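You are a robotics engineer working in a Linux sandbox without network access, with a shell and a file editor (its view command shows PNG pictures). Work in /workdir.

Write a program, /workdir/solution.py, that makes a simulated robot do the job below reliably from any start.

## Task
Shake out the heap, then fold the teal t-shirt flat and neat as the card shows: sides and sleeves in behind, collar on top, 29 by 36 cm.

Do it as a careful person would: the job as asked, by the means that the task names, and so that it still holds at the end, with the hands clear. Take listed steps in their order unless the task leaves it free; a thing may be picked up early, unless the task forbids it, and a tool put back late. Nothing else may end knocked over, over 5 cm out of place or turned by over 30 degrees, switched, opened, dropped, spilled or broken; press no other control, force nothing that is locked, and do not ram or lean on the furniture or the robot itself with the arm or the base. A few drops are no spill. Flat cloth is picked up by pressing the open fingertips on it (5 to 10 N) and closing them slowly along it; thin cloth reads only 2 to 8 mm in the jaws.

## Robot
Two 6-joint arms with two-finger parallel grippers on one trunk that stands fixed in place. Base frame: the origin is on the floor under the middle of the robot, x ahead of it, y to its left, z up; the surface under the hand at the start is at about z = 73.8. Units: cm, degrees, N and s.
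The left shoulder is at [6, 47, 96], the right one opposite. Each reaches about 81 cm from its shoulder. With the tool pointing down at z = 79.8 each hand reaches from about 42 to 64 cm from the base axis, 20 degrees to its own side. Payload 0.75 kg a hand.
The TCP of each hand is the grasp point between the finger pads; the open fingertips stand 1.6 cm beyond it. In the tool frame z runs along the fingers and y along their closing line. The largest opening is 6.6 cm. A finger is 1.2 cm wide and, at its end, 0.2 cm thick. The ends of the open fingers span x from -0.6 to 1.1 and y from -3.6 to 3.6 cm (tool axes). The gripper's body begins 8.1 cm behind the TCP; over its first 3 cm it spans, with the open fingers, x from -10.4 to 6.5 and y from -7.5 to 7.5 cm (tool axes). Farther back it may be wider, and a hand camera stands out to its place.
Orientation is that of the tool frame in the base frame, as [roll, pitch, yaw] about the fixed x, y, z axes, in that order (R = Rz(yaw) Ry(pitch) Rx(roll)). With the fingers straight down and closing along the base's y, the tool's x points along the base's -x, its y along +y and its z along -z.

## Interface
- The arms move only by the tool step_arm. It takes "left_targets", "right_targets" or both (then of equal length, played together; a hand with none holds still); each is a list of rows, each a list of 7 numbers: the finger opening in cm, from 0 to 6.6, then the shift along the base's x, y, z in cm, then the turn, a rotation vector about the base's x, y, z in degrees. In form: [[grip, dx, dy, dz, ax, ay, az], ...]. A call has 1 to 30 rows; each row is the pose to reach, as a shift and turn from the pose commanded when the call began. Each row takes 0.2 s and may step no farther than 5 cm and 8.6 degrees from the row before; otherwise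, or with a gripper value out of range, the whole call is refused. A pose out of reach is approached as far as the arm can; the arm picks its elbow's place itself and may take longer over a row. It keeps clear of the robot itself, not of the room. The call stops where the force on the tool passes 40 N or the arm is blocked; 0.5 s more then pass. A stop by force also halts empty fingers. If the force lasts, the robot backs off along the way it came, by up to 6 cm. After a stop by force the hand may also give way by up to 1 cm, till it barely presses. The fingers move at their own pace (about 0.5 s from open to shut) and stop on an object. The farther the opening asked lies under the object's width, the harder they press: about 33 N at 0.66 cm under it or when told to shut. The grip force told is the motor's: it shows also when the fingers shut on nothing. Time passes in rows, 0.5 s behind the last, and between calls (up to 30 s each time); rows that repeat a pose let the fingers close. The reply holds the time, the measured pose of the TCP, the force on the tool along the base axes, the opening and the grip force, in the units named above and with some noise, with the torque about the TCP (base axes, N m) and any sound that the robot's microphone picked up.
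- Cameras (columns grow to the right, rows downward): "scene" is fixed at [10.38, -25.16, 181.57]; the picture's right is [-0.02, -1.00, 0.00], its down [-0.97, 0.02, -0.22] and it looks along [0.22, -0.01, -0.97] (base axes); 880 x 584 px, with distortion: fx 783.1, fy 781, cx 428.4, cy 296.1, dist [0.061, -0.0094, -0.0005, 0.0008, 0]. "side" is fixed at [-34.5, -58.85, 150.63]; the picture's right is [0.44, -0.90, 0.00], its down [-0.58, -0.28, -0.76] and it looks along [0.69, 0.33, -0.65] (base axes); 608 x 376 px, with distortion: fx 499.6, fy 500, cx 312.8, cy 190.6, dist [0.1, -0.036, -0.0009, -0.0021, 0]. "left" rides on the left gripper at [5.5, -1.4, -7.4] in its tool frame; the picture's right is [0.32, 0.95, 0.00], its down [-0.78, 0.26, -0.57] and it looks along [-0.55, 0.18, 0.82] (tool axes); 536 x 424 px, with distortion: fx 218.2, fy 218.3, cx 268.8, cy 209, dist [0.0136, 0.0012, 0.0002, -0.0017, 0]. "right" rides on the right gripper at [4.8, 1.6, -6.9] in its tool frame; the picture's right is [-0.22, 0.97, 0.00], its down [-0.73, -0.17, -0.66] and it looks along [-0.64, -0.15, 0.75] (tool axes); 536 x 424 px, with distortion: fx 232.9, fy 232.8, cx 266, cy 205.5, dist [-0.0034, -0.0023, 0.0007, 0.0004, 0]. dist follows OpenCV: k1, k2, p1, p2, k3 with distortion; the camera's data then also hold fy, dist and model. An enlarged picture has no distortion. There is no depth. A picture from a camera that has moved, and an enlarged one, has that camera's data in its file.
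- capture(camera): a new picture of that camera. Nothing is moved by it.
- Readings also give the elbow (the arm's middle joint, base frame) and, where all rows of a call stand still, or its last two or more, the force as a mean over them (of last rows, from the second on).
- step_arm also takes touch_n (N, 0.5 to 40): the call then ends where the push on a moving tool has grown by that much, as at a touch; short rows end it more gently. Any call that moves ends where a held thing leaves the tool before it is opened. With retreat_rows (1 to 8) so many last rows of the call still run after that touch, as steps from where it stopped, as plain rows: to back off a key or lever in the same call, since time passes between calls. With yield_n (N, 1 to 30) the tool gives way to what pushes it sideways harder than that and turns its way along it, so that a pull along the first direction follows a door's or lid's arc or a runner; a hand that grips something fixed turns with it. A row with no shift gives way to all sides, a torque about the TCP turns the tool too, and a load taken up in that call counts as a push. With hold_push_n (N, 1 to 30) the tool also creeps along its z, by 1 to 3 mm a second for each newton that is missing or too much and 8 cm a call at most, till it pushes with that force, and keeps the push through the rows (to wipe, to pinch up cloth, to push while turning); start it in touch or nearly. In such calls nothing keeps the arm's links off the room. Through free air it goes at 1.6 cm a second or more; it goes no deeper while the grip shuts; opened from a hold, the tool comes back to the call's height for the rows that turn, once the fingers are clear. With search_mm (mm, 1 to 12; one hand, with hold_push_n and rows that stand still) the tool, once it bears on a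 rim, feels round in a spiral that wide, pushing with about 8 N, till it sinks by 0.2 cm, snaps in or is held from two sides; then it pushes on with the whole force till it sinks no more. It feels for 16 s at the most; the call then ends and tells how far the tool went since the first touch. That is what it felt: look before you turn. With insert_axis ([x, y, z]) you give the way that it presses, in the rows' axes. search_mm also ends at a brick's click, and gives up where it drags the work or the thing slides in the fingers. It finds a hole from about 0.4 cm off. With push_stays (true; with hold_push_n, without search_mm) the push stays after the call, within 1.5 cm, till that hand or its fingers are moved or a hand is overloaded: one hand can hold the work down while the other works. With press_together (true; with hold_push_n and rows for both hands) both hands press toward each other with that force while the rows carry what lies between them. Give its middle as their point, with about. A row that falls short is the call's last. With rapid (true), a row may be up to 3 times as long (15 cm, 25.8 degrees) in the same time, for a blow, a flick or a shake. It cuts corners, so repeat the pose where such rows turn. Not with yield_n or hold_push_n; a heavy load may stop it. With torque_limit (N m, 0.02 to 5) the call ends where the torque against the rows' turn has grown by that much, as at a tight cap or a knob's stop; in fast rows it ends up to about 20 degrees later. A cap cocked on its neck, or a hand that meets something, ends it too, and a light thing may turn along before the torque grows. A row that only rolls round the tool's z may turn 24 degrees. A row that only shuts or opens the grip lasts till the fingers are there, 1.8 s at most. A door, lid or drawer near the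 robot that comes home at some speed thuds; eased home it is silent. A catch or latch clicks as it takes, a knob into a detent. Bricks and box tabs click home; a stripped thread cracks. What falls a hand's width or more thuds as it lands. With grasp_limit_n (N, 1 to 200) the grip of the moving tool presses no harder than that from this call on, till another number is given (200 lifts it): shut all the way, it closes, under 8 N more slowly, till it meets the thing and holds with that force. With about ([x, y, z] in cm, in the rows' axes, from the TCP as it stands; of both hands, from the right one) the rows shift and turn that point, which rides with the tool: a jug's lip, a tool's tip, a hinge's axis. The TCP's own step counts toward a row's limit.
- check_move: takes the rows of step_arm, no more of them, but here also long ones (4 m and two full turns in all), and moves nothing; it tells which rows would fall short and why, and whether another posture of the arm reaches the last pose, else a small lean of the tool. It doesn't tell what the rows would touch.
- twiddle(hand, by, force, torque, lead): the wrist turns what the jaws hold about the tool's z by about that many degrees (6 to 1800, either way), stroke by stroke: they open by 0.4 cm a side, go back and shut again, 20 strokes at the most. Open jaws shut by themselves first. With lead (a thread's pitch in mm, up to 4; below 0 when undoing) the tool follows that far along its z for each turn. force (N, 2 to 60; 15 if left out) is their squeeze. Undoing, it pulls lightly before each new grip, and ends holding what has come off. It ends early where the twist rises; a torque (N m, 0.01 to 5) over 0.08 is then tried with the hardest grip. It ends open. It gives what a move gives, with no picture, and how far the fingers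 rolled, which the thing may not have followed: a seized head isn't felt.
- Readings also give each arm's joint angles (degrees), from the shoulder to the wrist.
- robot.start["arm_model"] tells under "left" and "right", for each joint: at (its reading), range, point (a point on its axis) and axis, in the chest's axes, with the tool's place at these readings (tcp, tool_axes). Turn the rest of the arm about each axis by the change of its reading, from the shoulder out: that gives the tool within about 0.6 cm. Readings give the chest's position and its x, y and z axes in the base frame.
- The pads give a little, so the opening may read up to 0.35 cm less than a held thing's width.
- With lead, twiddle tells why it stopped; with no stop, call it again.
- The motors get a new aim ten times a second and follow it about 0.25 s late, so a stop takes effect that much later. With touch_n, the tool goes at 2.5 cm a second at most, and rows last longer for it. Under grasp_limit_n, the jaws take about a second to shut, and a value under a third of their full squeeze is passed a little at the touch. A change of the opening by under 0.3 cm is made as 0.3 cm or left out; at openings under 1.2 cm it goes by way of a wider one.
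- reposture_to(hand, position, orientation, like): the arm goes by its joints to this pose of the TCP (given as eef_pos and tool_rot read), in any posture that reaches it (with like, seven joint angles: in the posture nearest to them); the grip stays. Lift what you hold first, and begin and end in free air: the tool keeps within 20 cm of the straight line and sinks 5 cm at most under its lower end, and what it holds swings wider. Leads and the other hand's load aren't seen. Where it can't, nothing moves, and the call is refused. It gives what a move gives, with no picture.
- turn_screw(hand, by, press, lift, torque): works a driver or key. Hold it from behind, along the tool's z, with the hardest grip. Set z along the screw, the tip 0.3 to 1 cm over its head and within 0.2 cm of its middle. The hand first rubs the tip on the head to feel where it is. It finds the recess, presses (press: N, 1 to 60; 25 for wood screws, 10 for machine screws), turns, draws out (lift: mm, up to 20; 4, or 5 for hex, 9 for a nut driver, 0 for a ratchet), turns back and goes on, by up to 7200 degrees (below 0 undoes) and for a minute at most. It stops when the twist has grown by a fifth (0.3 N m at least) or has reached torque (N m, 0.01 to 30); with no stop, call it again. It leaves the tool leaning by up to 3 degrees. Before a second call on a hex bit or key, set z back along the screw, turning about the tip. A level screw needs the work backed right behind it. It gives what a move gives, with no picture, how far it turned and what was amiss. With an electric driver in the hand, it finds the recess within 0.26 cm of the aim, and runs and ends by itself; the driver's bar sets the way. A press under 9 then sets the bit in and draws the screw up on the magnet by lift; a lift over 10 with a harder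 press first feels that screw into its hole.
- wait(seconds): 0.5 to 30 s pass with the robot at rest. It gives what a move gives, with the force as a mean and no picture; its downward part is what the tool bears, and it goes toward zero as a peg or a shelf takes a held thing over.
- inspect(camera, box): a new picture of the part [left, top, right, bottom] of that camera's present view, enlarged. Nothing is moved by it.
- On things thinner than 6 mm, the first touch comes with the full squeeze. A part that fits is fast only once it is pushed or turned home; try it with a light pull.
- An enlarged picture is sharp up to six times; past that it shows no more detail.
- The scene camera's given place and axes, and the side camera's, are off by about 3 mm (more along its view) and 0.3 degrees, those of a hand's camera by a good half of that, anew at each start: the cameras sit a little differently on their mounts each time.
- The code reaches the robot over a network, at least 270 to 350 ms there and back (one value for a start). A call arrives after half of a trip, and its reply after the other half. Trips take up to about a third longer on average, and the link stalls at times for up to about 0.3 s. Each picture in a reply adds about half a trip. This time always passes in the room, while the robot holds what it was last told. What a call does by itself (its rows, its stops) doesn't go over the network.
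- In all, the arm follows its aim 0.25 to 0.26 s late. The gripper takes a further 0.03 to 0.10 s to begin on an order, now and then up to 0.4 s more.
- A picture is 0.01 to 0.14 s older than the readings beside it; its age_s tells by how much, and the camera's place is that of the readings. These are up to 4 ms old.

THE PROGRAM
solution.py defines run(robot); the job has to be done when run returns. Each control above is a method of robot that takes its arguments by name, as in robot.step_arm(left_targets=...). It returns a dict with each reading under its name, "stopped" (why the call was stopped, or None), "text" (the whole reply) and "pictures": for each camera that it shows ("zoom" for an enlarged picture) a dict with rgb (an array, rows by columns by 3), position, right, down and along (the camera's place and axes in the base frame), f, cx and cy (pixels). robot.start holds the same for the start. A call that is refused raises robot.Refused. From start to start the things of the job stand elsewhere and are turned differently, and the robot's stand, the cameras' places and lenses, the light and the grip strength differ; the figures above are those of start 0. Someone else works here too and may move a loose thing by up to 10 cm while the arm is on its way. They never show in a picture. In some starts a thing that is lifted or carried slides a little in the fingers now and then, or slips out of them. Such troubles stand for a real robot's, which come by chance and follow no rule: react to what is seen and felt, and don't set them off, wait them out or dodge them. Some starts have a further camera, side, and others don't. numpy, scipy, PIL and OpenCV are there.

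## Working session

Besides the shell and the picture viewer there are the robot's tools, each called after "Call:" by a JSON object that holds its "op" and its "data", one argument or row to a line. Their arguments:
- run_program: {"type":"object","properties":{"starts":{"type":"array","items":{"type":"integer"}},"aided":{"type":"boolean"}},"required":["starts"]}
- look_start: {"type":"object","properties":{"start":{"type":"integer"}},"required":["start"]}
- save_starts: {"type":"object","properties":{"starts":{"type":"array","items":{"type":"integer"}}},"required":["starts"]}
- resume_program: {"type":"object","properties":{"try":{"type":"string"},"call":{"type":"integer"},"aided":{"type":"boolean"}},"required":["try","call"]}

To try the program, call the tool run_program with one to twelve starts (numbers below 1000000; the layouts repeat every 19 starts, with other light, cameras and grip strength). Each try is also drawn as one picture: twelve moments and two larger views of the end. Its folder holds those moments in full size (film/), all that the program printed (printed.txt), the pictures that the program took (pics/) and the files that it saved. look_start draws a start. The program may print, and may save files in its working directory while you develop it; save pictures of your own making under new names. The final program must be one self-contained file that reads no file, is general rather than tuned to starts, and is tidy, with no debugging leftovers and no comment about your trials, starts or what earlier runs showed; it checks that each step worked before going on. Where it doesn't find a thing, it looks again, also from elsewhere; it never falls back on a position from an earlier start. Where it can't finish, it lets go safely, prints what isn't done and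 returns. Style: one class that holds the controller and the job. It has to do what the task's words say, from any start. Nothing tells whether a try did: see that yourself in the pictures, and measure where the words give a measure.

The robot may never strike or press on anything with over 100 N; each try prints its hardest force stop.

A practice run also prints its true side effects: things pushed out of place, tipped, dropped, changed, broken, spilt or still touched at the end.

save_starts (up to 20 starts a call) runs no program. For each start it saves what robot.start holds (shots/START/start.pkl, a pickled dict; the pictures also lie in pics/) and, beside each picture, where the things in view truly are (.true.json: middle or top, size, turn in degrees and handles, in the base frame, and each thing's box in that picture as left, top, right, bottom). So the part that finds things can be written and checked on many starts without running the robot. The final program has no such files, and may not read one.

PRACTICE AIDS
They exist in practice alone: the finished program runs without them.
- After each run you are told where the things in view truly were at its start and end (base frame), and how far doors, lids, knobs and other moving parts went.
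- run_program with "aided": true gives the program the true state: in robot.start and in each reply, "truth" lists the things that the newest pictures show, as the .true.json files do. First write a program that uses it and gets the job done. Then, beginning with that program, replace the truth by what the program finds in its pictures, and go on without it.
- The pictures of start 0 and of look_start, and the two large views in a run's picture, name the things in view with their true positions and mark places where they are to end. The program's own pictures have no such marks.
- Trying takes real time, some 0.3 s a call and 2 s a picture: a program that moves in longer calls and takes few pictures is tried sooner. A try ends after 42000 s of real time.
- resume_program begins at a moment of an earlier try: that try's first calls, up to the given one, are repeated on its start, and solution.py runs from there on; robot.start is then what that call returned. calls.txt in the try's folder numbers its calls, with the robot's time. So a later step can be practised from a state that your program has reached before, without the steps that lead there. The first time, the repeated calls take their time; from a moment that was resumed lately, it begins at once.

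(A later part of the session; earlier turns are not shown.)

```bash
cd /workdir; cat src/c_vision.py
```

```text
    # ---------------------------------------------------------------- seeing

    def picture(self, name, box=None):
        """A new picture, or an enlarged part of it, with how much like the shirt each of its pixels is."""
        reply = self.call("inspect", camera=name, box=box) if box else self.call("capture", camera=name)
        camera = dict(reply["pictures"]["zoom" if box else name], name=name)
        for key in ("position", "right", "down", "along"):
            camera[key] = np.asarray(camera[key], float)
        red, blue = tints(camera["rgb"])
        if name not in self.grey:
            pixels, inside = project(camera, self.above(GRID[120:320:4, 200:360:4], 0))
            self.grey[name] = [float(np.percentile(sample(tint, pixels[inside]), 60)) for tint in (red, blue)]
        camera["red"], camera["blue"] = red - self.grey[name][0], blue - self.grey[name][1]
        threshold = np.interp(camera["rgb"][..., 1], [170, 230], [0.24, 0.13])
        camera["teal"] = np.clip(-1.9 - 2.4 * camera["red"] / threshold, 0, 1) * (abs(camera["blue"]) < 0.25) * (red < -0.05)
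        return camera

    def view(self, camera, points, skew=None):
        """Pixels of points in a picture, and whether it shows them unhidden by the robot."""
        name = camera["name"]
        if name in HANDS:
            tcp, turn = self.measured_pose(name)
            skew = self.camera_skew[name] if skew is None else skew
            points = tcp + (points - tcp) @ Rotation.from_rotvec(skew, degrees=True).as_matrix()
        pixels, seen = project(camera, points)
        rays = points - camera["position"]
        rays /= norm(rays)[..., None]
        if name in HANDS:
            eye, rays = turn.inv().apply(camera["position"] - tcp), rays @ turn.as_matrix()
            gap = self.reading[name + "_gripper_width"] / 2
            for plane, end in ((2.2, -2.5), (1.2, 2.1), (-0.9, 2.1), (-2.2, -2.5)):
                hit = eye + rays * (plane - eye[0]) / np.minimum(rays[..., :1], -1e-3)
                aside, ahead = abs(hit[..., 1]) - gap, hit[..., 2]
                seen &= ~((ahead < end) & (aside > -0.4) & (aside < 2 - 0.6 * ahead)) & (ahead > -7)
        else:
            for hand in HANDS:
                tcp, turn = self.measured_pose(hand)
                elbow, wrist = np.array(self.reading[hand + "_elbow"]), tcp - HAND_LENGTH * turn.apply(UP)
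                links = [(self.shoulder[hand], elbow, 7), (elbow, wrist, 5.5), (wrist, tcp, 5),
                         (tcp + turn.apply([-5, 0, -10]), tcp + turn.apply([1, 0, -10]), 8.5)]
                for start, end, radius in links:
                    for ball in np.linspace(start, end, 2 + int(norm(end - start) / 6)) - camera["position"]:
                        seen &= ball @ ball - (rays @ ball) ** 2 > radius ** 2
        return pixels, seen

    def align(self, camera, shirt, known):
        """Finds by how much a hand's camera is turned, from the outline that the scene camera knows."""
        near = known & (cv2.dilate(shirt.astype(np.uint8), disc(10)) > 0) & (self.on_table > 1)
        points, wanted = self.above(GRID[::4, ::4][near[::4, ::4]], 0.8), shirt[::4, ::4][near[::4, ::4]]
        skew = self.camera_skew[camera["name"]]
        for blur in (12, 4, 1.5):
            teal = cv2.GaussianBlur(camera["teal"], (0, 0), blur)
            seen = self.view(camera, points, skew)[1]

            def misfit(trial):
                return np.append(sample(teal, self.view(camera, points[seen], trial)[0]) - wanted[seen], 0.3 * trial)

            skew = optimize.least_squares(lambda trial: misfit(trial - 100), skew + 100, diff_step=1e-3, max_nfev=12).x - 100
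        self.camera_skew[camera["name"]] = skew

    def survey(self, names=("scene", *HANDS), height=0.6):
        """Maps the shirt with the scene camera, and with the hands' cameras where that one sees nothing."""
        points = self.above(GRID, height)
        shirt, known, pale = np.zeros((3, *MAP_SHAPE), bool)
        self.colours, steepest = np.zeros((*MAP_SHAPE, 3), np.uint8), np.zeros(MAP_SHAPE)
        for name in names:
            camera = self.picture(name)
            if name in HANDS and shirt.sum() > 600 * MAP_SCALE ** 2:
                self.align(camera, shirt, steepest > 1)
            pixels, seen = self.view(camera, points, None if "scene" in names else np.zeros(3))
            rays = camera["position"] - points
            steep = seen * (rays[..., 2] / norm(rays) + (name == "scene")) * (GRID[..., 0] > PLATE_FRONT + 3)
            better = steep > np.maximum(steepest, 0.45)
            shirt[better] = sample(camera["teal"], pixels[better]) > 0.5
            self.colours[better] = cv2.remap(camera["rgb"], pixels.astype(np.float32), None, cv2.INTER_LINEAR)[better]
            green = self.colours[shirt & better, 1]
            pale[better] = self.colours[better, 0] > (1.1 * np.median(green) if len(green) else 255)
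            steepest[better], known = steep[better], known | better
        whole = cv2.morphologyEx((shirt & (self.off_card > -1)).astype(np.uint8), cv2.MORPH_CLOSE, disc(1.0))
        hidden = ~known & (cv2.dilate(whole, disc(6)) > 0)
        self.shirt, self.known = largest(ndimage.binary_fill_holes(largest(whole) | hidden) & known), known
        self.lettering = self.shirt & pale

    def look_closely(self, hand, xy):
        """Maps the shirt round xy with an empty hand's own camera."""
        azimuth = self.azimuth(hand, xy)
        self.move({hand: (at_height(self.aim[hand], max(self.aim[hand][2], self.table + 12)), None, OPEN), "step": 4},
                  {hand: (self.above(xy - 13 * along(azimuth), 15), azimuth)}, {"rows": 2})
        self.survey([hand])

    def offset_seen(self, hand, xy):
        """How far off its mapped place the outline round xy lies, as the hand above it sees it."""
        camera = self.picture(hand)
        near = xy + np.mgrid[-8:8.1:0.4, -8:8.1:0.4].reshape(2, -1).T
        pixels, seen = self.view(camera, self.above(near, 0.5), np.zeros(3))
        seen &= (lookup(self.known, near) > 0.9) & (lookup(self.on_table, near) > 0)
        weights = np.exp(-norm(near[seen] - xy) ** 2 / 32)
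        shifts = np.mgrid[-4:4.1:0.2, -4:4.1:0.2].reshape(2, -1).T
        misfit = abs(lookup(self.shirt, near[seen] - shifts[:, None]) - sample(camera["teal"], pixels[seen])) @ weights
        return shifts[np.argmin(misfit + 2.5 * norm(shifts) ** 2)]

    def corner(self, cost):
        """The place on the outline that is the sharpest for its cost."""
        bare = self.known & ~self.shirt
        rim = self.shirt & ndimage.binary_dilation(bare)
        if not rim.any():
            raise Setback("the shirt's outline was not found")
        filled = 1 - cv2.filter2D(bare.astype(np.float32), -1, disc(6) / disc(6).sum())[rim]
        return GRID[rim][np.argmin(filled + cost(GRID[rim]))]

    def inside(self, tip, depth=2.8):
        """Where to pinch the shirt at a place on its outline."""
        return tip + depth * unit(GRID[self.shirt & (norm(GRID - tip) < 5)].mean(0) - tip)

    def rim_spot(self, hand, xy, depth=2.8):
        """Where a hand can pinch the corner near xy."""
        tip = self.corner(lambda places: 0.04 * norm(places - xy) + shortfall(lookup(self.access[hand], places), 0, 0.05))
        return self.inside(tip, depth)

    def find_tip(self, hand):
        """The shirt's nearest point that is seen."""
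        points = GRID[self.shirt & (self.access[hand] > 0)]
        return points[np.argmin(points[:, 0])] if len(points) else None

    def is_hem(self, left, right):
        """Whether the shirt lies as a flat oblong behind these two corners. Its edge may sag between them."""
        width = norm(left - right)
        local = np.mgrid[-9:14, -30:31].reshape(2, -1).T
        ahead, within = local[:, 0], width / 2 - abs(local[:, 1])
        cloth = lookup(self.shirt, (left + right) / 2 + local @ frame(heading(left - right) - 90))
        return (-9.5 < width - HEM_WIDTH < 2.5 and cloth[np.minimum(ahead, within) > 2.5].mean() > 0.985
                and cloth[(np.minimum(ahead + 0.15 * within, within) < -2.5) & (ahead < 10)].mean() < 0.04)

    def shows_print(self):
        return self.lettering.sum() > 25 * MAP_SCALE ** 2

    def find_print(self, way):
        """The middle of the print's top edge and the direction from collar to hem, which is roughly way."""
        points = GRID[self.lettering & largest(cv2.dilate(self.lettering.astype(np.uint8), disc(1.0)))]
        if len(points) < 30 * MAP_SCALE ** 2:
            return None

        def crispness(trial):
            profile = np.histogram((points - points.mean(0)) @ along(trial), np.arange(-12, 12, 0.02))[0]
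            return np.sum(ndimage.gaussian_filter1d(profile.astype(float), 12, order=1) ** 2)

        way = max(way + np.arange(-30, 30, 0.5), key=crispness)
        down, across = frame(way) @ points.T
        top = np.percentile(down, 3)
        ends = np.percentile(across[down < top + 4], [1, 99])
        return [top, ends.mean()] @ frame(way), way

    def find_collar(self, origin, way):
        """The middle of the collar, from the two dark arcs that border its band above the print."""
        light = cv2.GaussianBlur(np.log(self.colours[..., 1] + np.float32(4)), (0, 0), 0.8)
        trials = np.mgrid[-10.8:-8.7:0.2, -8:8.1:1, -12:13:4, 0.78:1.01:0.07].reshape(4, -1, 1, 1)
        arcs = (np.array([[-2.6], [-1.8], [-0.9], [0], [0.8]]) + COLLAR_DEPTH) * np.exp(1j * np.radians(np.arange(-66, 67, 3)))
        arcs = (arcs.real - COLLAR_DEPTH + 1j * trials[3] * arcs.imag) * np.exp(1j * np.radians(trials[2]))
        arcs = (arcs + trials[0]) * np.exp(1j * np.radians(way + trials[1]))
        places = origin + np.stack([arcs.real, arcs.imag], -1)
        best = np.clip(np.diff(lookup(light, places), 2, axis=1)[:, ::2], -0.1, 0.1).mean((1, 2)).argmax()
        return places[best, 1, [0, -1]].mean(0)

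    def reach_of_cloth(self, start, way):
        """How far the shirt goes on from start in the direction way."""
        steps = np.arange(0, 60, 0.1)
        return float(steps[np.argmax(lookup(self.shirt, start + steps[:, None] * along(way)) < 0.5)])

    def relief(self):
        """How far the folded shirt's top stands up over its usual level, from its weave as two cameras see it."""
        def enlarged(name):
            camera = self.picture(name)
            pixels = self.view(camera, self.above(GRID[self.shirt], 2))[0]
            box = np.clip([pixels.min(0) - 12, pixels.max(0) + 12], 0, camera["rgb"].shape[1::-1])
            camera = self.picture(name, [int(limit) for limit in box.flat])
            return camera | {"cloth": ndimage.binary_fill_holes(camera["teal"] > 0.5).astype(np.uint8)}

        centre = GRID[self.shirt].mean(0)
        grid = centre + np.moveaxis(np.mgrid[-21:21:0.1, -23:23:0.1], 0, -1)
        fixed, facing, levels = enlarged("scene"), self.azimuth("left", centre), np.arange(-0.5, 7, 0.1)
        cloth = ndimage.binary_erosion((lookup(self.shirt, grid) > 0.5) & project(fixed, self.above(grid, 6))[1], iterations=6)
        for back, height, tilt in ((26, 44, 17), (16, 40, 8), (22, 34, 18)):
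            self.move({"left": (self.above(centre - back * along(facing), height), attitude(facing, tilt))}, {"rows": 2})
            camera = turned_to_match(enlarged("left"), fixed, self.above(grid, 2.5), cloth)
            likeness = np.array([cv2.GaussianBlur(weave(fixed, self.above(grid, level)) * weave(camera, self.above(grid, level)), (0, 0), 6)
                                 for level in levels])
            heights = levels[likeness.argmax(0)]
            sure = cloth & (likeness.max(0) > 0.3) & (ndimage.morphological_gradient(heights, 3) < 0.35)
            labels = ndimage.label(sure)[0]
            sure &= np.bincount(labels.flat)[labels] > 700
            if sure.sum() > 0.6 * cloth.sum():
                return np.percentile(heights[sure], 99.7) - np.median(heights[sure])
        return None

    def find_edge(self, cameras, start, ways):
        """Finds an edge that passes near start, as (x, y, way), with the bluish table top to its right."""
        offsets, lengths = np.arange(-18, 18, 0.5), np.arange(3, 60, 1.0)
        right = along(ways - 90)[:, None, None]
        line = start + offsets[:, None, None] * right + lengths[:, None] * along(ways)[:, None, None]
        for camera in cameras:
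            cool = cv2.GaussianBlur(camera["blue"] - camera["red"] / 2, (0, 0), 1)
            cloth = cv2.dilate(camera["teal"], np.ones((7, 7)))
            (inner, seen), (outer, also) = (self.view(camera, self.above(line + aside * right, 0)) for aside in (1, -1))
            seen &= also & (sample(cloth, inner) + sample(cloth, outer) < 0.2) & (sample(cool, inner) > -0.06)
            score = (np.clip(sample(cool, inner) - sample(cool, outer), -0.05, 0.05) * seen).sum(2) / 0.05
            score = ndimage.uniform_filter1d(score, 3, axis=1)
            if score.max() > 8:
                turn, shift = np.unravel_index(score.argmax(), score.shape)
                return np.append(start + offsets[shift] * along(ways[turn] - 90), ways[turn])
        raise Setback("an edge of the table was not found")

    def find_card(self, cameras):
        """Finds the card as (far end of its foot, heading of its foot), in scene pictures with the arm in several places."""
        cream = np.max([card_likeness(camera) for camera in cameras], 0)
        back, rise = (a.ravel() for a in np.meshgrid(np.arange(-3.5, CARD_WIDTH, 2.0), np.arange(-0.17, 1, 0.08)))
        sign = np.where((back > 0) & (rise > 0), 1, -1)

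        def score(trials):
            foot, way = trials[:, None, :2], trials[:, None, 2]
            xy = foot - back[:, None] * along(way) + (rise * CARD_DEPTH)[:, None] * along(way - 90)
            pixels, seen = project(cameras[0], self.above(xy, rise * CARD_HEIGHT))
            return (sample(cream, pixels) * sign * seen).sum(1)

        best = np.array([48.0, -40.0, 45.0])
        for steps, reach in (((2.5, 2.5, 5), 9), ((0.6, 0.6, 1.2), 5)):
            trials = best + (np.indices([2 * reach + 1] * 3).reshape(3, -1).T - reach) * steps
            scores = score(trials)
            best = trials[scores.argmax()]
        if scores.max() < 15:
            raise Setback("the card was not found")
        return best

    def map_table(self):
        """Maps how far each place is inside the table's edge, off the card, and within each hand's access."""
        self.on_table = np.min([(GRID - edge[:2]) @ along(edge[2] - 90) for edge in self.edges], 0)
        foot, axes = self.card[:2], np.array([-along(self.card[2]), along(self.card[2] - 90)])
        outside = abs((GRID - foot) @ axes.T - [CARD_WIDTH / 2, 7]) - [CARD_WIDTH / 2, 7]
        self.off_card = norm(np.maximum(outside, 0)) + np.minimum(outside.max(-1), 0)

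        def off_board(xy, height):
            local, slope = at_height((xy - foot) @ axes.T, height), np.array([0, CARD_DEPTH, CARD_HEIGHT])
            nearest = np.clip(local @ slope / (slope @ slope), 0, 1)[..., None] * slope
            nearest[..., 0] = np.clip(local[..., 0], 0, CARD_WIDTH)
            return norm(local - nearest)

        self.access = {}
        for hand in HANDS:
            offset = GRID - self.shoulder[hand][:2]
            out = np.maximum(norm(offset), 1)
            tilt = np.radians(np.clip((out - 52) * 2.1, 0, 42))
            margins = [TABLE_REACH - out, out - 28, self.on_table - 2, GRID[..., 0] - np.maximum(26, 6 + 0.37 * abs(offset[..., 1]))]
            for up_hand, up_arm, radius in ((0, 0, 4), (12, 0, 9), (21, 0, 5), (21, 7, 3)):
                xy = GRID - offset * ((up_hand * np.sin(tilt) + up_arm) / out)[..., None]
                margins.append(off_board(xy, up_hand * np.cos(tilt) + 0.45 * up_arm) - radius)
            self.access[hand] = np.min(margins, 0)

    def find_room(self):
        """Finds the table's edges and the card. Each time it is called, the hands look from another place."""
        shift = next(self.viewpoints)
        place, turn, grip = self.lookout("left")
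        self.move(self.withdraw()[0], {"left": (place - [abs(shift), shift, 0], turn, grip),
                                       "right": (self.above([12 + shift, -18], 40), 80.0), "step": 10})
        cameras = [self.picture("scene"), self.picture("left")]
        left = self.find_edge(cameras, np.array([PLATE_FRONT, 0]), np.arange(25, 66, 1.0))
        far = self.find_edge(cameras, left[:2] + TABLE_WIDTH * along(left[2]), left[2:] - 90)
        self.edges = left, far, left + [*TABLE_WIDTH * along(left[2] - 90), 180]
        self.move(self.withdraw()[1])
        self.card = self.find_card([cameras[0], self.picture("scene")])
        self.in_view = project(cameras[0], self.above(GRID, 2))[1]
        self.map_table()

    def best_place(self, usual, cost):
        """The place and direction near the usual (x, y, way) that suit a lay best. The cost is given a
        function that turns (ahead, left) offsets into places, for all candidates at once."""
        changes = np.mgrid[-12:13, -14:15, -20:21:2].reshape(3, -1).T
        centre, way = usual[:2] + changes[:, :2] * 1.0, usual[2] + changes[:, 2] * 1.0
        costs = cost(lambda ahead, left: centre + ahead * along(way) + left * along(way + 90))
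        best = np.argmin(costs + changes ** 2 @ [0.03, 0.03, 0.01])
        return centre[best], way[best]
```

```bash
cd /workdir; cat src/d_unfold.py
```

```text
    # ---------------------------------------------------------------- shaking out

    def find_shirt(self, height=0.6):
        for _ in range(3):
            self.survey(height=height)
            if self.shirt.sum() > 100 * MAP_SCALE ** 2:
                return
        raise Setback("the shirt was not found")

    def take_heap(self):
        """Takes the shirt by its thickest part, and tells with which hand."""
        self.find_shirt()
        depth = ndimage.distance_transform_edt(self.shirt) / MAP_SCALE
        worth = {hand: np.minimum(depth, 2 * self.access[hand]) for hand in HANDS}
        hand = max(HANDS, key=lambda hand: worth[hand].max() - SIDE[hand])
        xy = GRID[np.unravel_index(worth[hand].argmax(), MAP_SHAPE)]
        self.seat({hand: self.fingertips_at(hand, xy, self.azimuth(hand, xy))}, {hand: 5.0}, 5.0)
        self.shut({hand: -0.3 * UP}, 6)
        self.check_hold([hand])
        return hand

    def dangle(self, hand):
        """Shakes the shirt from one hand, high up, and tells how far down it hangs."""
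        other = OTHER[hand]
        free = GRID[(self.on_table > 6.5) & (self.access[other] > 4) & (GRID[..., 0] > 34)
                    & (norm(GRID - self.shoulder[other][:2]) < TABLE_REACH - 8.5)]
        xy = free[norm(free - self.shoulder[hand][:2]).argmin()]
        top = self.above(xy, 86)
        while not len(self.tilts(hand, top)):
            top = top - UP
        facing, toward = self.azimuth(hand, xy), self.azimuth(other, xy)
        watch = self.above(self.shoulder[other][:2] + 27 * along(toward), 38), attitude(toward, 55), OPEN
        self.move({hand: (at_height(self.aim[hand], max(self.aim[hand][2], self.table + 14)),), "step": 5})
        self.check_hold([hand])
        self.move({other: (self.aim[other] + UP, None, OPEN), "rows": 2},
                  {other: (at_height(self.aim[other], self.table + 45),)}, {other: watch, "step": 10},
                  {hand: (self.above(xy, 45), facing)}, {hand: (top,), "step": 10},
                  *[{hand: (top - dip * UP,), "step": 13} for dip in (12, 0, 12, 0)], {"rows": 3})
        self.check_hold([hand])
        camera = self.picture(other)
        aside, drop = np.meshgrid(np.arange(-20, 20, 0.5), np.arange(20, 100, 0.5))
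        pixels, seen = project(camera, at_height(xy + aside[..., None] * along(toward + 90), top[2] - drop))
        cloth = largest(seen & (sample(camera["teal"], pixels) > 0.5))
        if not cloth.any():
            raise Setback("no shirt hangs from the hand")
        return float(drop[cloth].max())

    def take_lowest(self, hand, length):
        """Trails the dangling shirt's lowest tip onto the table and pinches it with the other hand."""
        other, start = OTHER[hand], self.aim[hand][:2]
        height = min(length + 3, self.aim[hand][2] - self.table)
        self.move({hand: (self.above(start, height),)},
                  {hand: (self.above(start + [29, 0], max(min(length, height) - 28, 10)),), other: self.lookout(other), "step": 6})
        self.check_hold([hand])
        self.survey(["scene"])
        tip = self.find_tip(other)
        if tip is None or not self.known[norm(GRID - tip) < 3].all():
            self.look_closely(other, start + [3, 3 * SIDE[other]])
            tip = self.find_tip(other)
        if tip is None or norm(tip - self.aim[hand][:2]) < 16:
            raise Setback("the shirt's tip was not found")
        self.pinch({other: (self.inside(tip), 0.0)})

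    def hold_far_ends(self, hand):
        """Passes the shirt from hand to hand by its lowest tip, till the hands hold two far ends of it.
        Tells a span at which it is not yet taut."""
        for _ in range(4):
            length = self.dangle(hand)
            self.take_lowest(hand, length)
            hand = OTHER[hand]
            if length > SHIRT_LENGTH + 2:
                break
        return 0.84 * (min(length, 78) - 2)

    def hang_out(self, span, height):
        """Lifts the shirt between both hands, draws it taut from that span on and shakes it. Tells the taut span."""
        self.note_hold()
        self.move({hand: (at_height(self.aim[hand], max(self.aim[hand][2], self.table + 18)),) for hand in HANDS} | {"step": 4.5})
        self.check_hold()
        centre = np.array([54.0, -4.0])
        self.move(self.pair(centre, 0, min(0.93 * span, 52), height - 8), self.pair(centre, 0, span, height, step=4))
        while span < 78 and self.tension() < 3.5:
            self.check_hold()
            span *= 1.085
            self.move(self.pair(centre, 0, span, height, step=4))
        self.move(*[self.pair(centre, 0, span, height + rise, step=11) for rise in (4, -6, 4, -6, 2)])
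        self.check_hold()
        return span

    def spread(self, span, length):
        """Lays the shirt down from two held points, flat at its lower end, and maps it. The left hand lets go
        only if its camera is needed. Tells the direction of the lay, the taut span and where the held points are."""
        def cost(place):
            return (sum(shortfall(lookup(self.access[hand], place(0, SIDE[hand] * 23)), 3) for hand in HANDS)
                    + sum(shortfall(lookup(self.off_card, place(ahead, -25)), 5, 0.6) for ahead in (8, 16, 24)))

        edge, way = self.best_place((35, -6, 0), cost)
        span = self.hang_out(span, length + 6)
        ends = {}
        for hand, share in (("left", 0.5), ("right", -0.44)):
            free = GRID[self.access[hand] > 5]
            ends[hand] = free[norm(free - edge - [37, share * span] @ frame(way)).argmin()]
        self.move(*self.drape(edge - 6 * along(way), way, span, length, length - 33),
                  *({hand: (self.above(ends[hand] + ahead * along(way), height),) for hand in HANDS} | {"step": 3}
                    for ahead, height in ((2, 9), (0, 2.8))))
        self.check_hold()
        self.survey(["scene"])
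        if lookup(self.known, edge + np.mgrid[-4:18, -20:28].reshape(2, -1).T @ frame(way)).mean() < 0.98:
            self.let_go(1.0, ["left"])
            self.survey(["scene", "left"])
        return way, span, ends

    def take_beside(self, hand, end, tip):
        """Takes two corners that both lie on one hand's side: that hand first brings the tip over for the other."""
        self.let_go(1.0)
        self.take({hand: self.rim_spot(hand, tip)})
        spot = MIDDLE - [3, 0]
        self.move(*({hand: (self.above(spot, height), self.azimuth(hand, spot)), "step": 4} for height in (8, 2.8)))
        self.check_hold([hand])
        self.let_go(0, [hand])
        self.find_shirt()
        self.take({hand: self.rim_spot(hand, end + 3 * unit(spot - end)), OTHER[hand]: self.rim_spot(OTHER[hand], spot, 2.0)})

    def hold_hem(self, span, length=SLEEVES_TO_HEM):
        """Spreads the held shirt and moves one hand to a free tip, again and again, till both corners of the hem can be taken."""
        kept = None
        for _ in range(6):
            way, span, ends = self.spread(span, length)
            low = min(end @ along(way) for end in ends.values()) - 9
            left, right, tip = (self.corner(lambda places: pull * places @ along(way + aside) + shortfall(-places @ along(way), -low, 0.02))
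                                for pull, aside in ((0.025, -40), (0.025, 40), (0.01, 0)))
            if self.is_hem(left, right) and (left + right) / 2 @ along(way) < low:
                self.let_go(1.0)
                return self.take({"left": self.inside(left), "right": self.inside(right)})
            hand, other = sorted(HANDS, key=lambda hand: norm(ends[hand] - tip))
            # While one hand keeps the collar, the hem's two corners take turns as the free tip beside the other hand.
            if other == kept and span > SHIRT_LENGTH - 2:
                return self.take_beside(hand, ends[hand], tip)
            spots, length = {hand: self.rim_spot(hand, tip)}, SLEEVES_TO_HEM
            tangled = tip @ along(way) > low + 4.5
            if not tangled and not self.holds(other):
                spots[other] = self.rim_spot(other, ends[other], 1.5)
            self.let_go(1.0, HANDS if tangled else [hand])
            self.take(spots)
            span, kept = (self.hold_far_ends(hand), None) if tangled else (0.8 * SLEEVE_SPAN, other)
        raise Setback("the hem's corners did not come free")

    def change_hands(self):
        """Turns the shirt round: puts the held points down where both hands reach them, and takes each with the other hand."""
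        centre, way, span = self.note_hold()
        self.move({hand: (at_height(self.aim[hand], max(self.aim[hand][2], self.table + 18)),) for hand in HANDS} | {"step": 4.5},
                  *(self.pair(np.array(xy), way, span, height, step=step) for *xy, way, span, height, step in (
                      (52, -6, 10, 42, 60, 8), (45, -19, 65, 40, 62, 8), (44, -22, 78, 38, 42, 8), (43, -22, 82, 36, 21, 6),
                      (42, -6, 90, 29, 7, 4), (41.5, -1, 92, 26, 2.8, 2))))
        self.check_hold()
        spots = {OTHER[hand]: self.aim[hand][:2] for hand in HANDS}
        self.let_go(0.5)
        self.find_shirt()
        self.take({hand: self.rim_spot(hand, xy + [0, 2], 1.2) for hand, xy in spots.items()})

    def find_fold_line(self, way):
        """If the shirt lies open and front up: where each hand takes it for the fold across, as (xy, facing)."""
        found = self.find_print(way)
        if not found or abs(found[1] - way) > 12:
            return None
        way = (way + found[1]) / 2
        middle = found[0] + PRINT_TO_CREASE * along(way)
        sides = {hand: self.reach_of_cloth(middle, way + 90 * SIDE[hand]) for hand in HANDS}
        if not -4.5 < sum(sides.values()) - HEM_WIDTH < 8 or abs(sides["left"] - sides["right"]) > 6:
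            return None
        return {hand: (middle + SIDE[hand] * np.array([-0.5, min(sides[hand], 25) - 1.8]) @ frame(way), way - 90 * SIDE[hand]) for hand in HANDS}

    def lay_open(self):
        """Lays the shirt down from its hem till it lies open, front up and collar near. Tells where to take it next."""
        def cost(place):
            return (sum(shortfall(lookup(self.access[hand], place(35, SIDE[hand] * 22)), 3.5, 2)
                        + shortfall(lookup(self.access[hand], place(47, SIDE[hand] * 23)), -3, 0.5) for hand in HANDS)
                    + shortfall(lookup(self.on_table, place(26, 24)), 3) + shortfall(lookup(self.on_table, place(4, 16)), 0, 0.3)
                    + sum(shortfall(lookup(self.off_card, place(*spot)), 3) for spot in ((8, -23), (16, -30), (24, -30)))
                    + sum(shortfall(place(-2, aside)[..., 0], 23, 3) for aside in (-10, 10)))

        collar, way = self.best_place((26, -10, 8), cost)
        chest = collar + np.mgrid[18:28, -6:7].reshape(2, -1).T @ frame(way)
        for _ in range(5):
            span = self.hang_out(HEM_WIDTH - 7.5, SHIRT_LENGTH + 3)
            if span > HEM_WIDTH + 10:
                self.hold_hem(0.9 * span)
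                continue
            self.move(*self.drape(collar - 3.5 * along(way), way, span, SHIRT_LENGTH, 27.5), *self.sweep(collar, way, (49, 22, span, 4)))
            self.check_hold()
            self.survey(["scene"])
            if self.shows_print() or lookup(self.known, chest).mean() < 0.9:
                self.move(*self.sweep(collar, way, (50, 13, span - 2, 4)))
                self.let_go()
                self.find_shirt()
                spots, front_up = self.find_fold_line(way), self.shows_print()
                if spots:
                    return spots
                tips = {hand: self.corner(lambda places: 0.03 * places @ along(way - 55 * SIDE[hand])) for hand in HANDS}
                self.take({hand: self.rim_spot(hand, tips[hand]) for hand in HANDS})
                self.hold_hem(self.note_hold()[2], SLEEVES_TO_HEM + 4)
                if front_up:
                    continue
            else:
                self.move(self.pair(collar + 22 * along(way), way, span, 58))
            self.change_hands()
        raise Setback("the shirt did not come to lie open")
```

```bash
cd /workdir; cat src/e_fold.py; cat src/z_tail.py; cat build.py; cat src/devwrap.py; cat dev/s_full.py
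```

```text
    # ---------------------------------------------------------------- folding

    def look_at_front(self, way, height=0.6):
        """The middles of the collar and of the print's top edge, and the direction from one to the other."""
        self.find_shirt(height)
        found = self.find_print(way)
        if not found:
            raise Setback("the print is not on top")
        collar = self.find_collar(*found)
        return collar, found[0], heading(found[0] - collar)

    def fold_across(self, spots):
        """Takes the open shirt by its sides and lays it down with the hem's half behind. Tells the direction from collar to crease."""
        self.pinch(spots, 3.5)
        centre, way, rest = self.note_hold()
        rest = max(rest, HEM_WIDTH - 7)
        span = rest + 4.5
        self.move(*self.sweep(centre, way, (-2, 14, rest + 1, 4), (-8, 46, span, 6), (-8, 40, span, 8), (-8, 47, span, 8)))
        self.check_hold()

        def cost(place):
            shoulder = place(-32.5, WIDTH / 2)
            return (sum(shortfall(lookup(self.access[hand], place(0, SIDE[hand] * 22)), 1, 2) for hand in HANDS)
                    + shortfall(lookup(self.on_table, shoulder), 6, 2) + shortfall(shoulder[..., 0], 29, 2)
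                    + shortfall(-norm(shoulder - self.shoulder["right"][:2]), -60)
                    + sum(shortfall(lookup(self.off_card, place(*spot)), 3, 1.5) for spot in ((-41, -24), (-33, -26), (-24, -30), (-16, -30))))

        crease, way = self.best_place((62, 0, 24), cost)
        self.move(*self.drape(crease - 45 * along(way), way, span, LENGTH + 1.5, 4.5),
                  *self.sweep(crease, way, (-2, 3.5, span - 1, 2), (0, 2.6, rest + 1, 1.5)))
        self.check_hold()
        self.let_go()
        return way

    def scoop(self, way):
        """Takes all layers along the line of the left fold: at the shoulder, where they lie open, and at the crease."""
        _, origin, way = self.look_at_front(way)
        middle, ahead = origin + HELD_LINE * along(way + 90), along(way)
        to_shoulder, to_crease = (self.reach_of_cloth(middle, way + turn) for turn in (180, 0))
        if not 30.5 < to_shoulder + to_crease < 36.5:
            raise Setback("the fold across is not where it should be")
        outer_tip = self.above(middle - (to_shoulder + 0.9) * ahead, 0)
        for roll in range(0, 40, 3):
            turn = Rotation.from_rotvec(at_height(roll * ahead, 0), degrees=True) * attitude(way, 4, -90)
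            if self.reaches("right", outer_tip + at_height([6, 2] @ frame(way), 2), turn.apply(UP)):
                break
        self.seat({"left": self.fingertips_at("left", middle + (to_crease - 1.7) * ahead, way - 90),
                   "right": (outer_tip - turn.apply([0, -OPEN / 2 - 0.2, FINGERTIP]), turn)}, {"left": 4.5, "right": OPEN})
        # The right hand ploughs in till it has the hem; the left one's shift evens out the two halves between them.
        deeper = np.clip(1.4 * (to_shoulder + to_crease - 33.6), 0, 2.8)
        self.shut({"left": self.turn["left"].apply([0, 0.35 * deeper - BALANCE, 0]) - 0.4 * UP,
                   "right": at_height((3.1 + deeper) * ahead, -0.7)}, 8, hold_push_n=4)

    def lay_sides(self, edge, way, span, plan):
        """Trails the far side onto the table, then turns the front back over it; the held side slips in under it.
        The plan says how much cloth is to lie on top ahead of the left hand, ahead of the right one, and behind them."""
        def leg(station, step, flare):
            return {hand: self.sweep(edge, way, (*station(front), step), flare=flare)[0][hand]
                    for hand, front in zip(HANDS, plan)} | {"step": step}

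        self.move(*self.sweep(edge, way, *[(-9, height, span, 7) for height in (55, 51, 57)], flare=FLARE), {"rows": 2},
                  *self.sweep(edge, way, (-9, 51, span, 4), (3, 45.5, span, 4), (16, 37, span, 4), flare=FLARE),
                  leg(lambda front: (50 - front, front + 3, span), 3, FLARE))
        self.move(leg(lambda front: (58.5 - 1.5 * front - 2 * plan[2], 14, span), 3.5, FLARE / 2),
                  leg(lambda front: (49.4 - 2 * front, 3, span - 1), 2.5, 0))
        self.check_hold()

    def excess_at_sides(self):
        """By how much the held shirt's edges lie too far from the print, in the order of a plan, as far as they are seen."""
        self.survey(["scene"], 1.5)
        way, steps = heading(self.aim["left"] - self.aim["right"]), np.arange(7, 22, 0.1)
        found = self.find_print(way)
        if not found:
            return np.zeros(3)
        bare = np.array([lookup(self.known & ~self.shirt, found[0] + down * along(way) + steps[:, None] * along(way + turn)) > 0.5
                         for down, turn in ((8, -90), (-10, -90), (0, 90))])
        return (steps[bare.argmax(1)] - HALF_WIDTH) * bare.any(1)

    def fold_sides(self):
        """Folds both sides in behind, again if the width comes out wrong. Tells the direction from collar to crease."""
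        centre, way, rest = self.note_hold()
        span = rest + 3.5
        self.move(*self.sweep(centre, way, (0, 12, rest + 1, 3), (0, 35, span, 6), flare=FLARE))
        self.check_hold()

        def cost(place):
            return (sum(shortfall(lookup(self.access[hand], place(ahead, SIDE[hand] * 14)), margin)
                        for hand in HANDS for ahead, margin in ((0, 5), (25, 0)))
                    + shortfall(lookup(self.off_card, place(10, -22)), 6) + shortfall(lookup(self.on_table, place(-7, 18)), 1.5)
                    - sum(2 * lookup(self.in_view, place(ahead, 15)) for ahead in range(18, 27)))

        edge, way = self.best_place((35, -9, -4), cost)
        plan = SIDES_PLAN
        for allowed in (0.9, 1.2, 1.6, np.inf):
            self.lay_sides(edge, way, span, plan)
            excess = self.excess_at_sides()
            if max(abs(excess)) < allowed:
                break
            plan = np.clip(plan - 0.85 * excess, SIDES_PLAN - 4, SIDES_PLAN + 3.5)
            self.move(*self.sweep(edge, way, (8, 25, span, 6)))
        self.let_go(6.0, rise=1.0)
        return way + 90

    def measure(self, way):
        """The folded shirt's width and length, how far its collar is off the middle, and how far anything sticks out."""
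        collar, _, way = self.look_at_front(way, 1.3)
        points = GRID[self.shirt] - collar
        way = min(way + np.arange(-12, 12, 0.5), key=lambda trial: np.ptp(points @ frame(trial).T, axis=0).prod())
        down, across = frame(way) @ points.T
        sticking_out = 0
        for outward, aside, collar in ((down, across, 0), (-down, across, 0.8), (across, down, 0), (-across, down, 0)):
            strips = np.round(aside - aside.min()).astype(int)
            edge = ndimage.maximum(outward, strips, np.unique(strips))
            sticking_out = max(sticking_out, np.max(edge) - collar - np.percentile(edge, 70))
        return np.ptp(across), np.ptp(down), (across.max() + across.min()) / 2, sticking_out

    def faults(self, way):
        """What is amiss with the folded shirt, by the measures on the card."""
        width, length, off_middle, sticking_out = self.measure(way)
        standing_up = self.relief()
        self.move({"left": self.lookout("left")})
        if standing_up is None:
            print("The shirt's flatness could not be measured.")
        checks = ((abs(width - WIDTH) > TOLERANCE - 0.3, f"it is {width:.1f} cm wide"),
                  (abs(length - LENGTH) > TOLERANCE - 0.3, f"it is {length:.1f} cm long"),
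                  (abs(off_middle) > 2.0, f"its collar is {abs(off_middle):.1f} cm off the middle"),
                  (sticking_out > STICKS_OUT, f"a part sticks out by {sticking_out:.1f} cm"),
                  ((standing_up or 0) > STANDS_UP, "a part stands up"))
        return [fault for amiss, fault in checks if amiss]

    def work(self):
        """Shakes out and folds the shirt, and begins anew as long as a step fails or the result misses the card's measures."""
        while True:
            try:
                if self.access is None:
                    self.find_room()
                self.put_down()
                self.hold_hem(self.hold_far_ends(self.take_heap()))
                self.scoop(self.fold_across(self.lay_open()))
                faults = self.faults(self.fold_sides())
                if not faults:
                    print("The shirt is folded as the card shows.")
                    return
                trouble = "the shirt is folded, but " + " and ".join(faults)
            except (Setback, self.robot.Refused) as setback:
                trouble = f"the shirt is not folded: {setback}"
            if self.reading["clock"] > LAST_START:
                break
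            print(f"Beginning anew, as {trouble}.")
        for _ in range(3):
            with contextlib.suppress(Setback, self.robot.Refused):
                self.put_down()
        print(f"Not done: {trouble}.")


def run(robot):
    ShirtFolder(robot).work()
"""build.py final | build.py dev [SCRIPT [RUN CALL]]"""
import sys, glob, re, os
core=''.join(open(f).read() for f in sorted(glob.glob('/workdir/src/?_*.py')))
open('/workdir/dev/core.py','w').write(core)
if sys.argv[1]=='dev':
    script=sys.argv[2] if len(sys.argv)>2 else 's.work()'
    if os.path.exists(script): script=open(script).read()
    st=None
    if len(sys.argv)>3:
        L=[eval(l[6:]) for l in open('/workdir/runs/%s/log.txt'%sys.argv[3]) if l.startswith('STATE')]
        n=int(sys.argv[4]); st=([l for l in L if l['n']<=n] or L[:1])[-1]; st['n']=n
    core=core.replace("return np.percentile(heights[sure], 99.7)","self.peak = np.median(grid[sure & (heights >= np.percentile(heights[sure], 99))], 0); return np.percentile(heights[sure], 99.7)")
    core+=open('/workdir/src/devwrap.py').read()+'\n\nRESUME = %r\nSCRIPT = %r\n'%(st,script)
if sys.argv[1]!='core': open('/workdir/solution.py','w').write(core)


import time as _time, pickle as _pickle


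_LOG = open("log.txt", "w", buffering=1)
_print = print


def print(*a):
    _print(*a, file=_LOG)
    if not str(a[0]).startswith(("#", ">", "<", "STATE", "  ")):
        _print(*a)


def to_px(xy):
    return tuple(int(round(v)) for v in ((MAP_CORNER - np.asarray(xy)[:2]) * MAP_SCALE)[::-1])


class Dev(ShirtFolder):
    KEEP = ("table", "touches", "grey", "camera_skew", "edges", "card", "twist")

    def __init__(s, robot):
        s.n, s.t0, s.truth, s.robot, s.im = 0, _time.time(), None, robot, None
        s.note(robot.start)
        if "left_eef_pos" not in robot.start:
            robot.start.update(robot.wait(seconds=0.5)); s.n += 1
        super().__init__(robot)

    def restore(s, st):
        s.n += st.pop("n")
        s.__dict__.update(st); s.card = np.array(s.card); s.edges = np.array(s.edges); s.camera_skew = {h: np.array(v) for h, v in s.camera_skew.items()}
        s.map_table(); s.in_view = np.ones(MAP_SHAPE)
        for h in HANDS:
            w = s.reading[h + "_gripper_width"]; s.grip[h] = 0 if w < 1.3 else min(OPEN, w)

    def state(s):
        plain = lambda v: {k: plain(x) for k, x in v.items()} if isinstance(v, dict) else None if v is None else np.round(v, 3).tolist()
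        print("STATE", {"n": s.n, **{k: plain(getattr(s, k)) for k in s.KEEP}})

    def note(s, r):
        for t in r.get("truth") or []:
            if "shirt" in t["name"]:
                s.truth = t

    def call(s, name, **k):
        t = _time.time()
        r = super().call(name, **k)
        s.n += 1
        s.note(r)
        msg = "#%d %s %.0f/%.0f" % (s.n, k.get("camera", name), _time.time() - t, _time.time() - s.t0)
        if "left_eef_pos" in r:
            msg += " t=%.1f" % r["clock"]
            for h in HANDS:
                if h + "_targets" in k:
                    f = lambda v: " ".join("%.1f" % x for x in v)
                    msg += " | %s [%s] e[%s] F[%s] w%.2f g%.0f" % (h[0], f(r[h + "_eef_pos"]), f(r[h + "_eef_pos"] - s.aim[h] - k[h + "_targets"][-1][1:4]), f(r[h + "_force"]), r[h + "_gripper_width"], r[h + "_grip_force"])
        if name in ("capture", "inspect"):
            key = k["camera"] if name == "capture" else "zoom"
            _pickle.dump(({k: v for k, v in s.reading.items() if k not in ("pictures", "text")}, s.truth, {k: getattr(s, k) for k in s.KEEP},
                          {**r["pictures"][key], "rgb": cv2.imencode(".jpg", r["pictures"][key]["rgb"][..., ::-1], [1, 96, cv2.IMWRITE_JPEG_SAMPLING_FACTOR, cv2.IMWRITE_JPEG_SAMPLING_FACTOR_444])[1]}),
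                         open("cap_%03d_%s.pkl" % (s.n, key), "wb"))
        extra = [l for l in r["text"].split("\n") if not l.startswith(("left_", "right_", "chest", "clock", "taken", "stops so far", "left joints", "right joints"))]
        print(msg, *(["!!"] + extra if any(extra) else []))
        return r

    def survey(s, *a, **k):
        super().survey(*a, **k)
        s.im = s.colours[..., ::-1].copy(); s.imname = "dbg_%03d.jpg" % s.n
        for m, c in ((s.shirt, (0, 255, 255)), (s.on_table > 0, (0, 0, 255)), (s.off_card < 0, (0, 0, 255))):
            cv2.drawContours(s.im, cv2.findContours(m.astype(np.uint8), cv2.RETR_LIST, cv2.CHAIN_APPROX_NONE)[0], -1, c, 1)
        if s.truth:
            print("   TRUTH", s.truth["own_corners"], "neck", s.truth["neck"], "open", s.truth["lies_open"], "top", s.truth["top_z"])
            for name, p in zip("HhSsN", s.truth["own_corners"] + [s.truth["neck"]]):
                cv2.circle(s.im, to_px(p), 2, (255, 0, 255), -1); cv2.putText(s.im, name, to_px(p), 0, 0.5, (255, 0, 255), 1)
        cv2.imwrite(s.imname, s.im)
        s.state()

    def mark(s, pts, colour=(0, 0, 255), closed=None):
        if s.im is None:
            return
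        if closed is None:
            for p in pts:
                cv2.circle(s.im, to_px(p), 5, colour, 1)
        else:
            cv2.polylines(s.im, [np.array([to_px(p) for p in pts])], closed, colour, 1)
        cv2.imwrite(s.imname, s.im)

    def corner(s, cost):
        out = super().corner(cost); s.mark([out], (255, 255, 255)); print("< corner", out.round(1).tolist())
        return out

    def seat(s, poses, *a, **k):
        s.mark([p + FINGERTIP * R.apply(UP) for p, R in poses.values()])
        return super().seat(poses, *a, **k)

    def shut(s, shifts, rows, **k):
        if k: print("  LEFT"); s.picture("left"); s.picture("right")
        super().shut(shifts, rows, **k)
        if k: s.picture("left"); s.picture("right"); print("  GRIP", BALANCE, [v.round(1).tolist() for v in shifts.values()], [s.reading[h + "_gripper_width"] for h in HANDS])

    def lay_sides(s, edge, way, span, plan):
        print("> lay_sides", plan.round(1))
        if plan is SIDES_PLAN:
            s.move(*s.sweep(edge, way, (-9, 55, span, 7), flare=FLARE), {"rows": 2})
            s.picture("left"); t = s.truth; L, R = (np.array(s.reading[h + "_eef_pos"]) for h in HANDS)
            loc = lambda p: [*np.round(frame(way) @ (np.array(p) - R)[:2], 1).tolist(), round(p[2] - R[2], 1)]
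            if t: print("  X hang %.1f" % span, "L", *loc(L), "| hems", *loc(t["own_corners"][0]), ",", *loc(t["own_corners"][1]), "| sleeve", *loc(t["own_corners"][3]))
            s.picture("right")
        super().lay_sides(edge, way, span, plan)
        if "side" in s.robot.start["pictures"]:
            print("  SNAP")
            pts = s.above(edge + np.array([[-8, 21], [-8, -21], [33, 21], [33, -21]]) @ frame(way), 2)
            for name in ("scene", "side"):
                cam = {k: np.asarray(v) if isinstance(v, list) else v for k, v in s.robot.start["pictures"][name].items()}
                px = project(cam, pts)[0]; H, W = cam["rgb"].shape[:2]
                with contextlib.suppress(s.robot.Refused):
                    s.call("inspect", camera=name, box=[int(v) for v in np.clip([*px.min(0), *px.max(0)], 0, [W, H, W, H])])


def _trace(name):
    def f(s, *a, **k):
        short = lambda v: np.round(v, 2).tolist() if isinstance(v, (np.ndarray, float)) and np.size(v) < 9 else [short(x) for x in v] if isinstance(v, (tuple, list)) else {k: short(x) for k, x in v.items()} if isinstance(v, dict) and len(v) < 9 else v if isinstance(v, (str, int, bool, np.bool_, type(None))) else "."
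        if name not in QUIET:
            print(">", name, *short(a))
        out = getattr(ShirtFolder, name)(s, *a, **k)
        if out is not None:
            print("<", name, short(out))
        return out
    setattr(Dev, name, f)


QUIET = ("tension", "best_place", "offset_seen", "reach_of_cloth", "note_hold", "find_print", "is_hem", "find_tip")
for _n in [n for n in vars(ShirtFolder) if n not in vars(Dev) and not n.startswith("_") and n not in "shows_print posture rows_needed measured_pose adopt_pose azimuth facing reaches tilts track move play above lookout withdraw pair fingertips_at shut holds check_hold span picture view align find_edge find_card map_table find_shirt let_go sweep drape look_at_front lay_sides_ rim_spot inside take reach_of_cloth".split()]:
    _trace(_n)


def run(robot):
    s = Dev(robot)
    if RESUME:
        s.restore(RESUME)
    try:
        exec(SCRIPT, {**globals(), "s": s})
    except Exception as e:
        import traceback
        print("  ", traceback.format_exc())
        print("EXC", repr(e)[:200], [f.name for f in traceback.extract_tb(e.__traceback__) if f.name != "f"][2:])
def pat(s):
    xy = s.peak; hand = max(HANDS, key=lambda h: lookup(s.access[h], xy)); s.move(*s.withdraw())
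    for i, d in enumerate(([0, 0], [2.5, 0], [-2.5, 0])):
        place, turn = s.fingertips_at(hand, xy + d, s.azimuth(hand, xy))
        if not i: s.move({hand: (place + 22 * UP, s.facing(hand, place, turn), 3.5)})
        s.move({hand: (place + 9 * UP, turn, 3.5), "step": 4}, {hand: (place + 0.2 * UP, turn), "step": 1.7}, {"rows": 3})
        s.move({hand: (place + 10 * UP, turn), "step": 3})
    s.move(*s.withdraw()); s.find_shirt(1.3); print("PAT", s.relief()); s.move(*s.withdraw())
s.find_room()
while True:
    try:
        s.put_down(); s.hold_hem(s.hold_far_ends(s.take_heap())); s.scoop(s.fold_across(s.lay_open())); f = s.faults(s.fold_sides())
        print("END", f, round(s.truth["top_z"] - s.table, 1), round(s.reading["clock"]))
        if "a part stands up" in f and not hasattr(s, "patted"):
            s.patted = 1; pat(s); print("TOP", round(s.truth["top_z"] - s.table, 1))
        if s.reading["clock"] > 430:
            break
    except Setback as e:
        import traceback
        print("SET", round(s.reading["clock"]), str(e)[:70], [f.name for f in traceback.extract_tb(e.__traceback__) if f.name not in ("f", "move", "play", "check_hold")][1:])
        s.survey(["scene"])
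        if s.reading["clock"] > 430:
            s.put_down()
            break
```

```bash
cd /workdir; ls runs | tail -30; cat dev/parcel.py; cat dev/at.py; cat dev/cv.py; cat dev/ed.py; cat st.sh lg.sh; nproc; free -g
```

```text
050_start8
051_start8
052_start8
053_start22
054_start8
055_start22
056_start40
056_start41
056_start42
056_start43
056_start44
056_start45
056_start46
056_start47
056_start48
056_start49
056_start50
056_start51
057_start52
057_start53
057_start54
057_start55
057_start56
057_start57
057_start58
057_start59
057_start60
057_start61
057_start62
057_start63
"""parcel.py RUNNO...: rectified parcels with 29x36 box"""
import sys,pickle,glob,re; sys.path.insert(0,'/workdir/dev')
from core import *
def cap(f):
    rd,truth,st,cam=pickle.load(open(f,'rb')); cam['rgb']=cv2.imdecode(cam['rgb'],1)
    for k in ("position","right","down","along"): cam[k]=np.asarray(cam[k],float)
    return st,cam,truth
def top(f,o,w,h,b):
    st,cam,tr=cap(f); g=o+np.moveaxis(np.mgrid[-24:21:.125,-b:b:.125],0,-1)@frame(w)
    return cv2.remap(cam['rgb'],project(cam,at_height(g,st['table']+h))[0].astype(np.float32),None,cv2.INTER_CUBIC)
out=[]
for P in [p for r in sys.argv[1:] for p in sorted(glob.glob('/workdir/runs/%s*/'%r),key=lambda p:int(p.split('start')[-1][:-1]))]:
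    F={}; stage=None
    for l in open(P+'log.txt'):
        m=re.match(r'#(\d+) scene [^!]*$',l)
        if m: n=int(m[1])
        if l.startswith('> ') and l.split()[1] in('scoop','measure','fold_across','lay_open','fold_sides','take_heap'): stage=l.split()[1]
        if l.startswith('< find_print'): F[stage]=(P+'cap_%03d_scene.pkl'%n,*eval(l[13:]))
        if l.startswith('END') and 'scoop' in F:
            a,b=top(*F['scoop'],.8,30),top(*F['measure'],2.3,21); cv2.rectangle(b,(52,32),(284,320),(0,0,255),1)
            v=np.hstack([a,b]); cv2.putText(v,P.split('/')[-2]+' '+l.strip()[:44],(3,16),0,.55,(0,0,0),3); cv2.putText(v,P.split('/')[-2]+' '+l.strip()[:44],(3,16),0,.55,(0,255,255),1); out.append(v)
while len(out)%2: out.append(out[0]*0)
cv2.imwrite('/workdir/view/a.png',np.vstack([np.hstack(out[i:i+2]) for i in range(0,len(out),2)]))
"""at.py RUNNO PATTERN COLS WIDTH [starts]: the last survey image before each log line that matches"""
import sys,glob,re,os,cv2,numpy as np
ims=[]; cols,w=int(sys.argv[3]),int(sys.argv[4])
for P in sorted(glob.glob('/workdir/runs/%s_*/'%sys.argv[1]),key=lambda p:int(p.split('start')[-1][:-1])):
    k=P.split('start')[-1][:-1]
    if len(sys.argv)>5 and k not in sys.argv[5:]: continue
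    last=None
    for l in open(P+'log.txt'):
        if l.startswith('STATE'): n=int(re.match(r"STATE {'n': (\d+)",l)[1])
        elif re.match(sys.argv[2],l) and n!=last:
            last=n; im=cv2.imread(P+'dbg_%03d.jpg'%n)[60:350,50:450]; im=cv2.resize(im,(w,int(w*290/400)),interpolation=cv2.INTER_AREA)
            cv2.putText(im,'%s@%d'%(k,n),(3,14),0,.5,(0,0,0),3); cv2.putText(im,'%s@%d'%(k,n),(3,14),0,.5,(0,255,255),1); ims.append(im)
while len(ims)%cols: ims.append(ims[0]*0)
cv2.imwrite('/workdir/view/a.png',np.vstack([np.hstack(ims[i:i+cols]) for i in range(0,len(ims),cols)]))
"""cv.py COLS WIDTH RUN:CALL...: captured pictures side by side"""
import sys,glob,pickle,cv2,numpy as np
ims=[]; C,w=int(sys.argv[1]),int(sys.argv[2])
for a in sys.argv[3:]:
    r,ns=a.split(':')
    for n in ns.split(','):
        f=glob.glob('/workdir/runs/%s/cap_%03d_*.pkl'%(r.replace('_','_start'),int(n)))[0]
        im=cv2.imdecode(pickle.load(open(f,'rb'))[3]['rgb'],1); im=cv2.resize(im,(w,int(w*.72)),interpolation=cv2.INTER_AREA)
        for c,t in(((0,0,0),3),((0,255,255),1)): cv2.putText(im,r+':'+n,(3,14),0,.5,c,t)
        ims.append(im)
while len(ims)%C: ims.append(ims[0]*0)
cv2.imwrite('/workdir/view/a.png',np.vstack([np.hstack(ims[i:i+C]) for i in range(0,len(ims),C)]))
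A,B,C,D,F,Z,W=('/workdir/src/'+n for n in ('a_head.py','b_motion.py','c_vision.py','d_unfold.py','e_fold.py','z_tail.py','devwrap.py'))
def sub(p,a,b,n=1):
    s=open(p).read(); assert a in s,(p,a); open(p,'w').write(s.replace(a,b) if n==0 else s.replace(a,b,n))
def cut(p,start,end,new):
    s=open(p).read(); a=s.index(start); b=s.index(end,a+1) if end else len(s); open(p,'w').write(s[:a]+new+s[b:])
#!/bin/bash
# stage summary
for r in $(ls -d runs/$1_* | sort -t t -k3 -n); do echo -n "${r##*start}: "; awk '/^#/{split($1,a,"#"); n=a[2]} /^> (take_heap|spread|change_hands|lay_open|fold_across|scoop|fold_sides|look_closely|hang_out)/{printf "%s@%s ", substr($2,1,6), n} /^< (dangle|hang_out|is_hem)/{printf "[%s] ", $3} /^SET/{printf "SET "} /^END/{printf "END "}' $r/log.txt; echo; done
#!/bin/bash
grep -v -e STATE -e '^  File' -e '^    ' runs/$1/log.txt | cut -c1-${2:-200}
2
               total        used        free      shared  buff/cache   available
Mem:               3           0           3           0           0           3
Swap:              0           0           0
```

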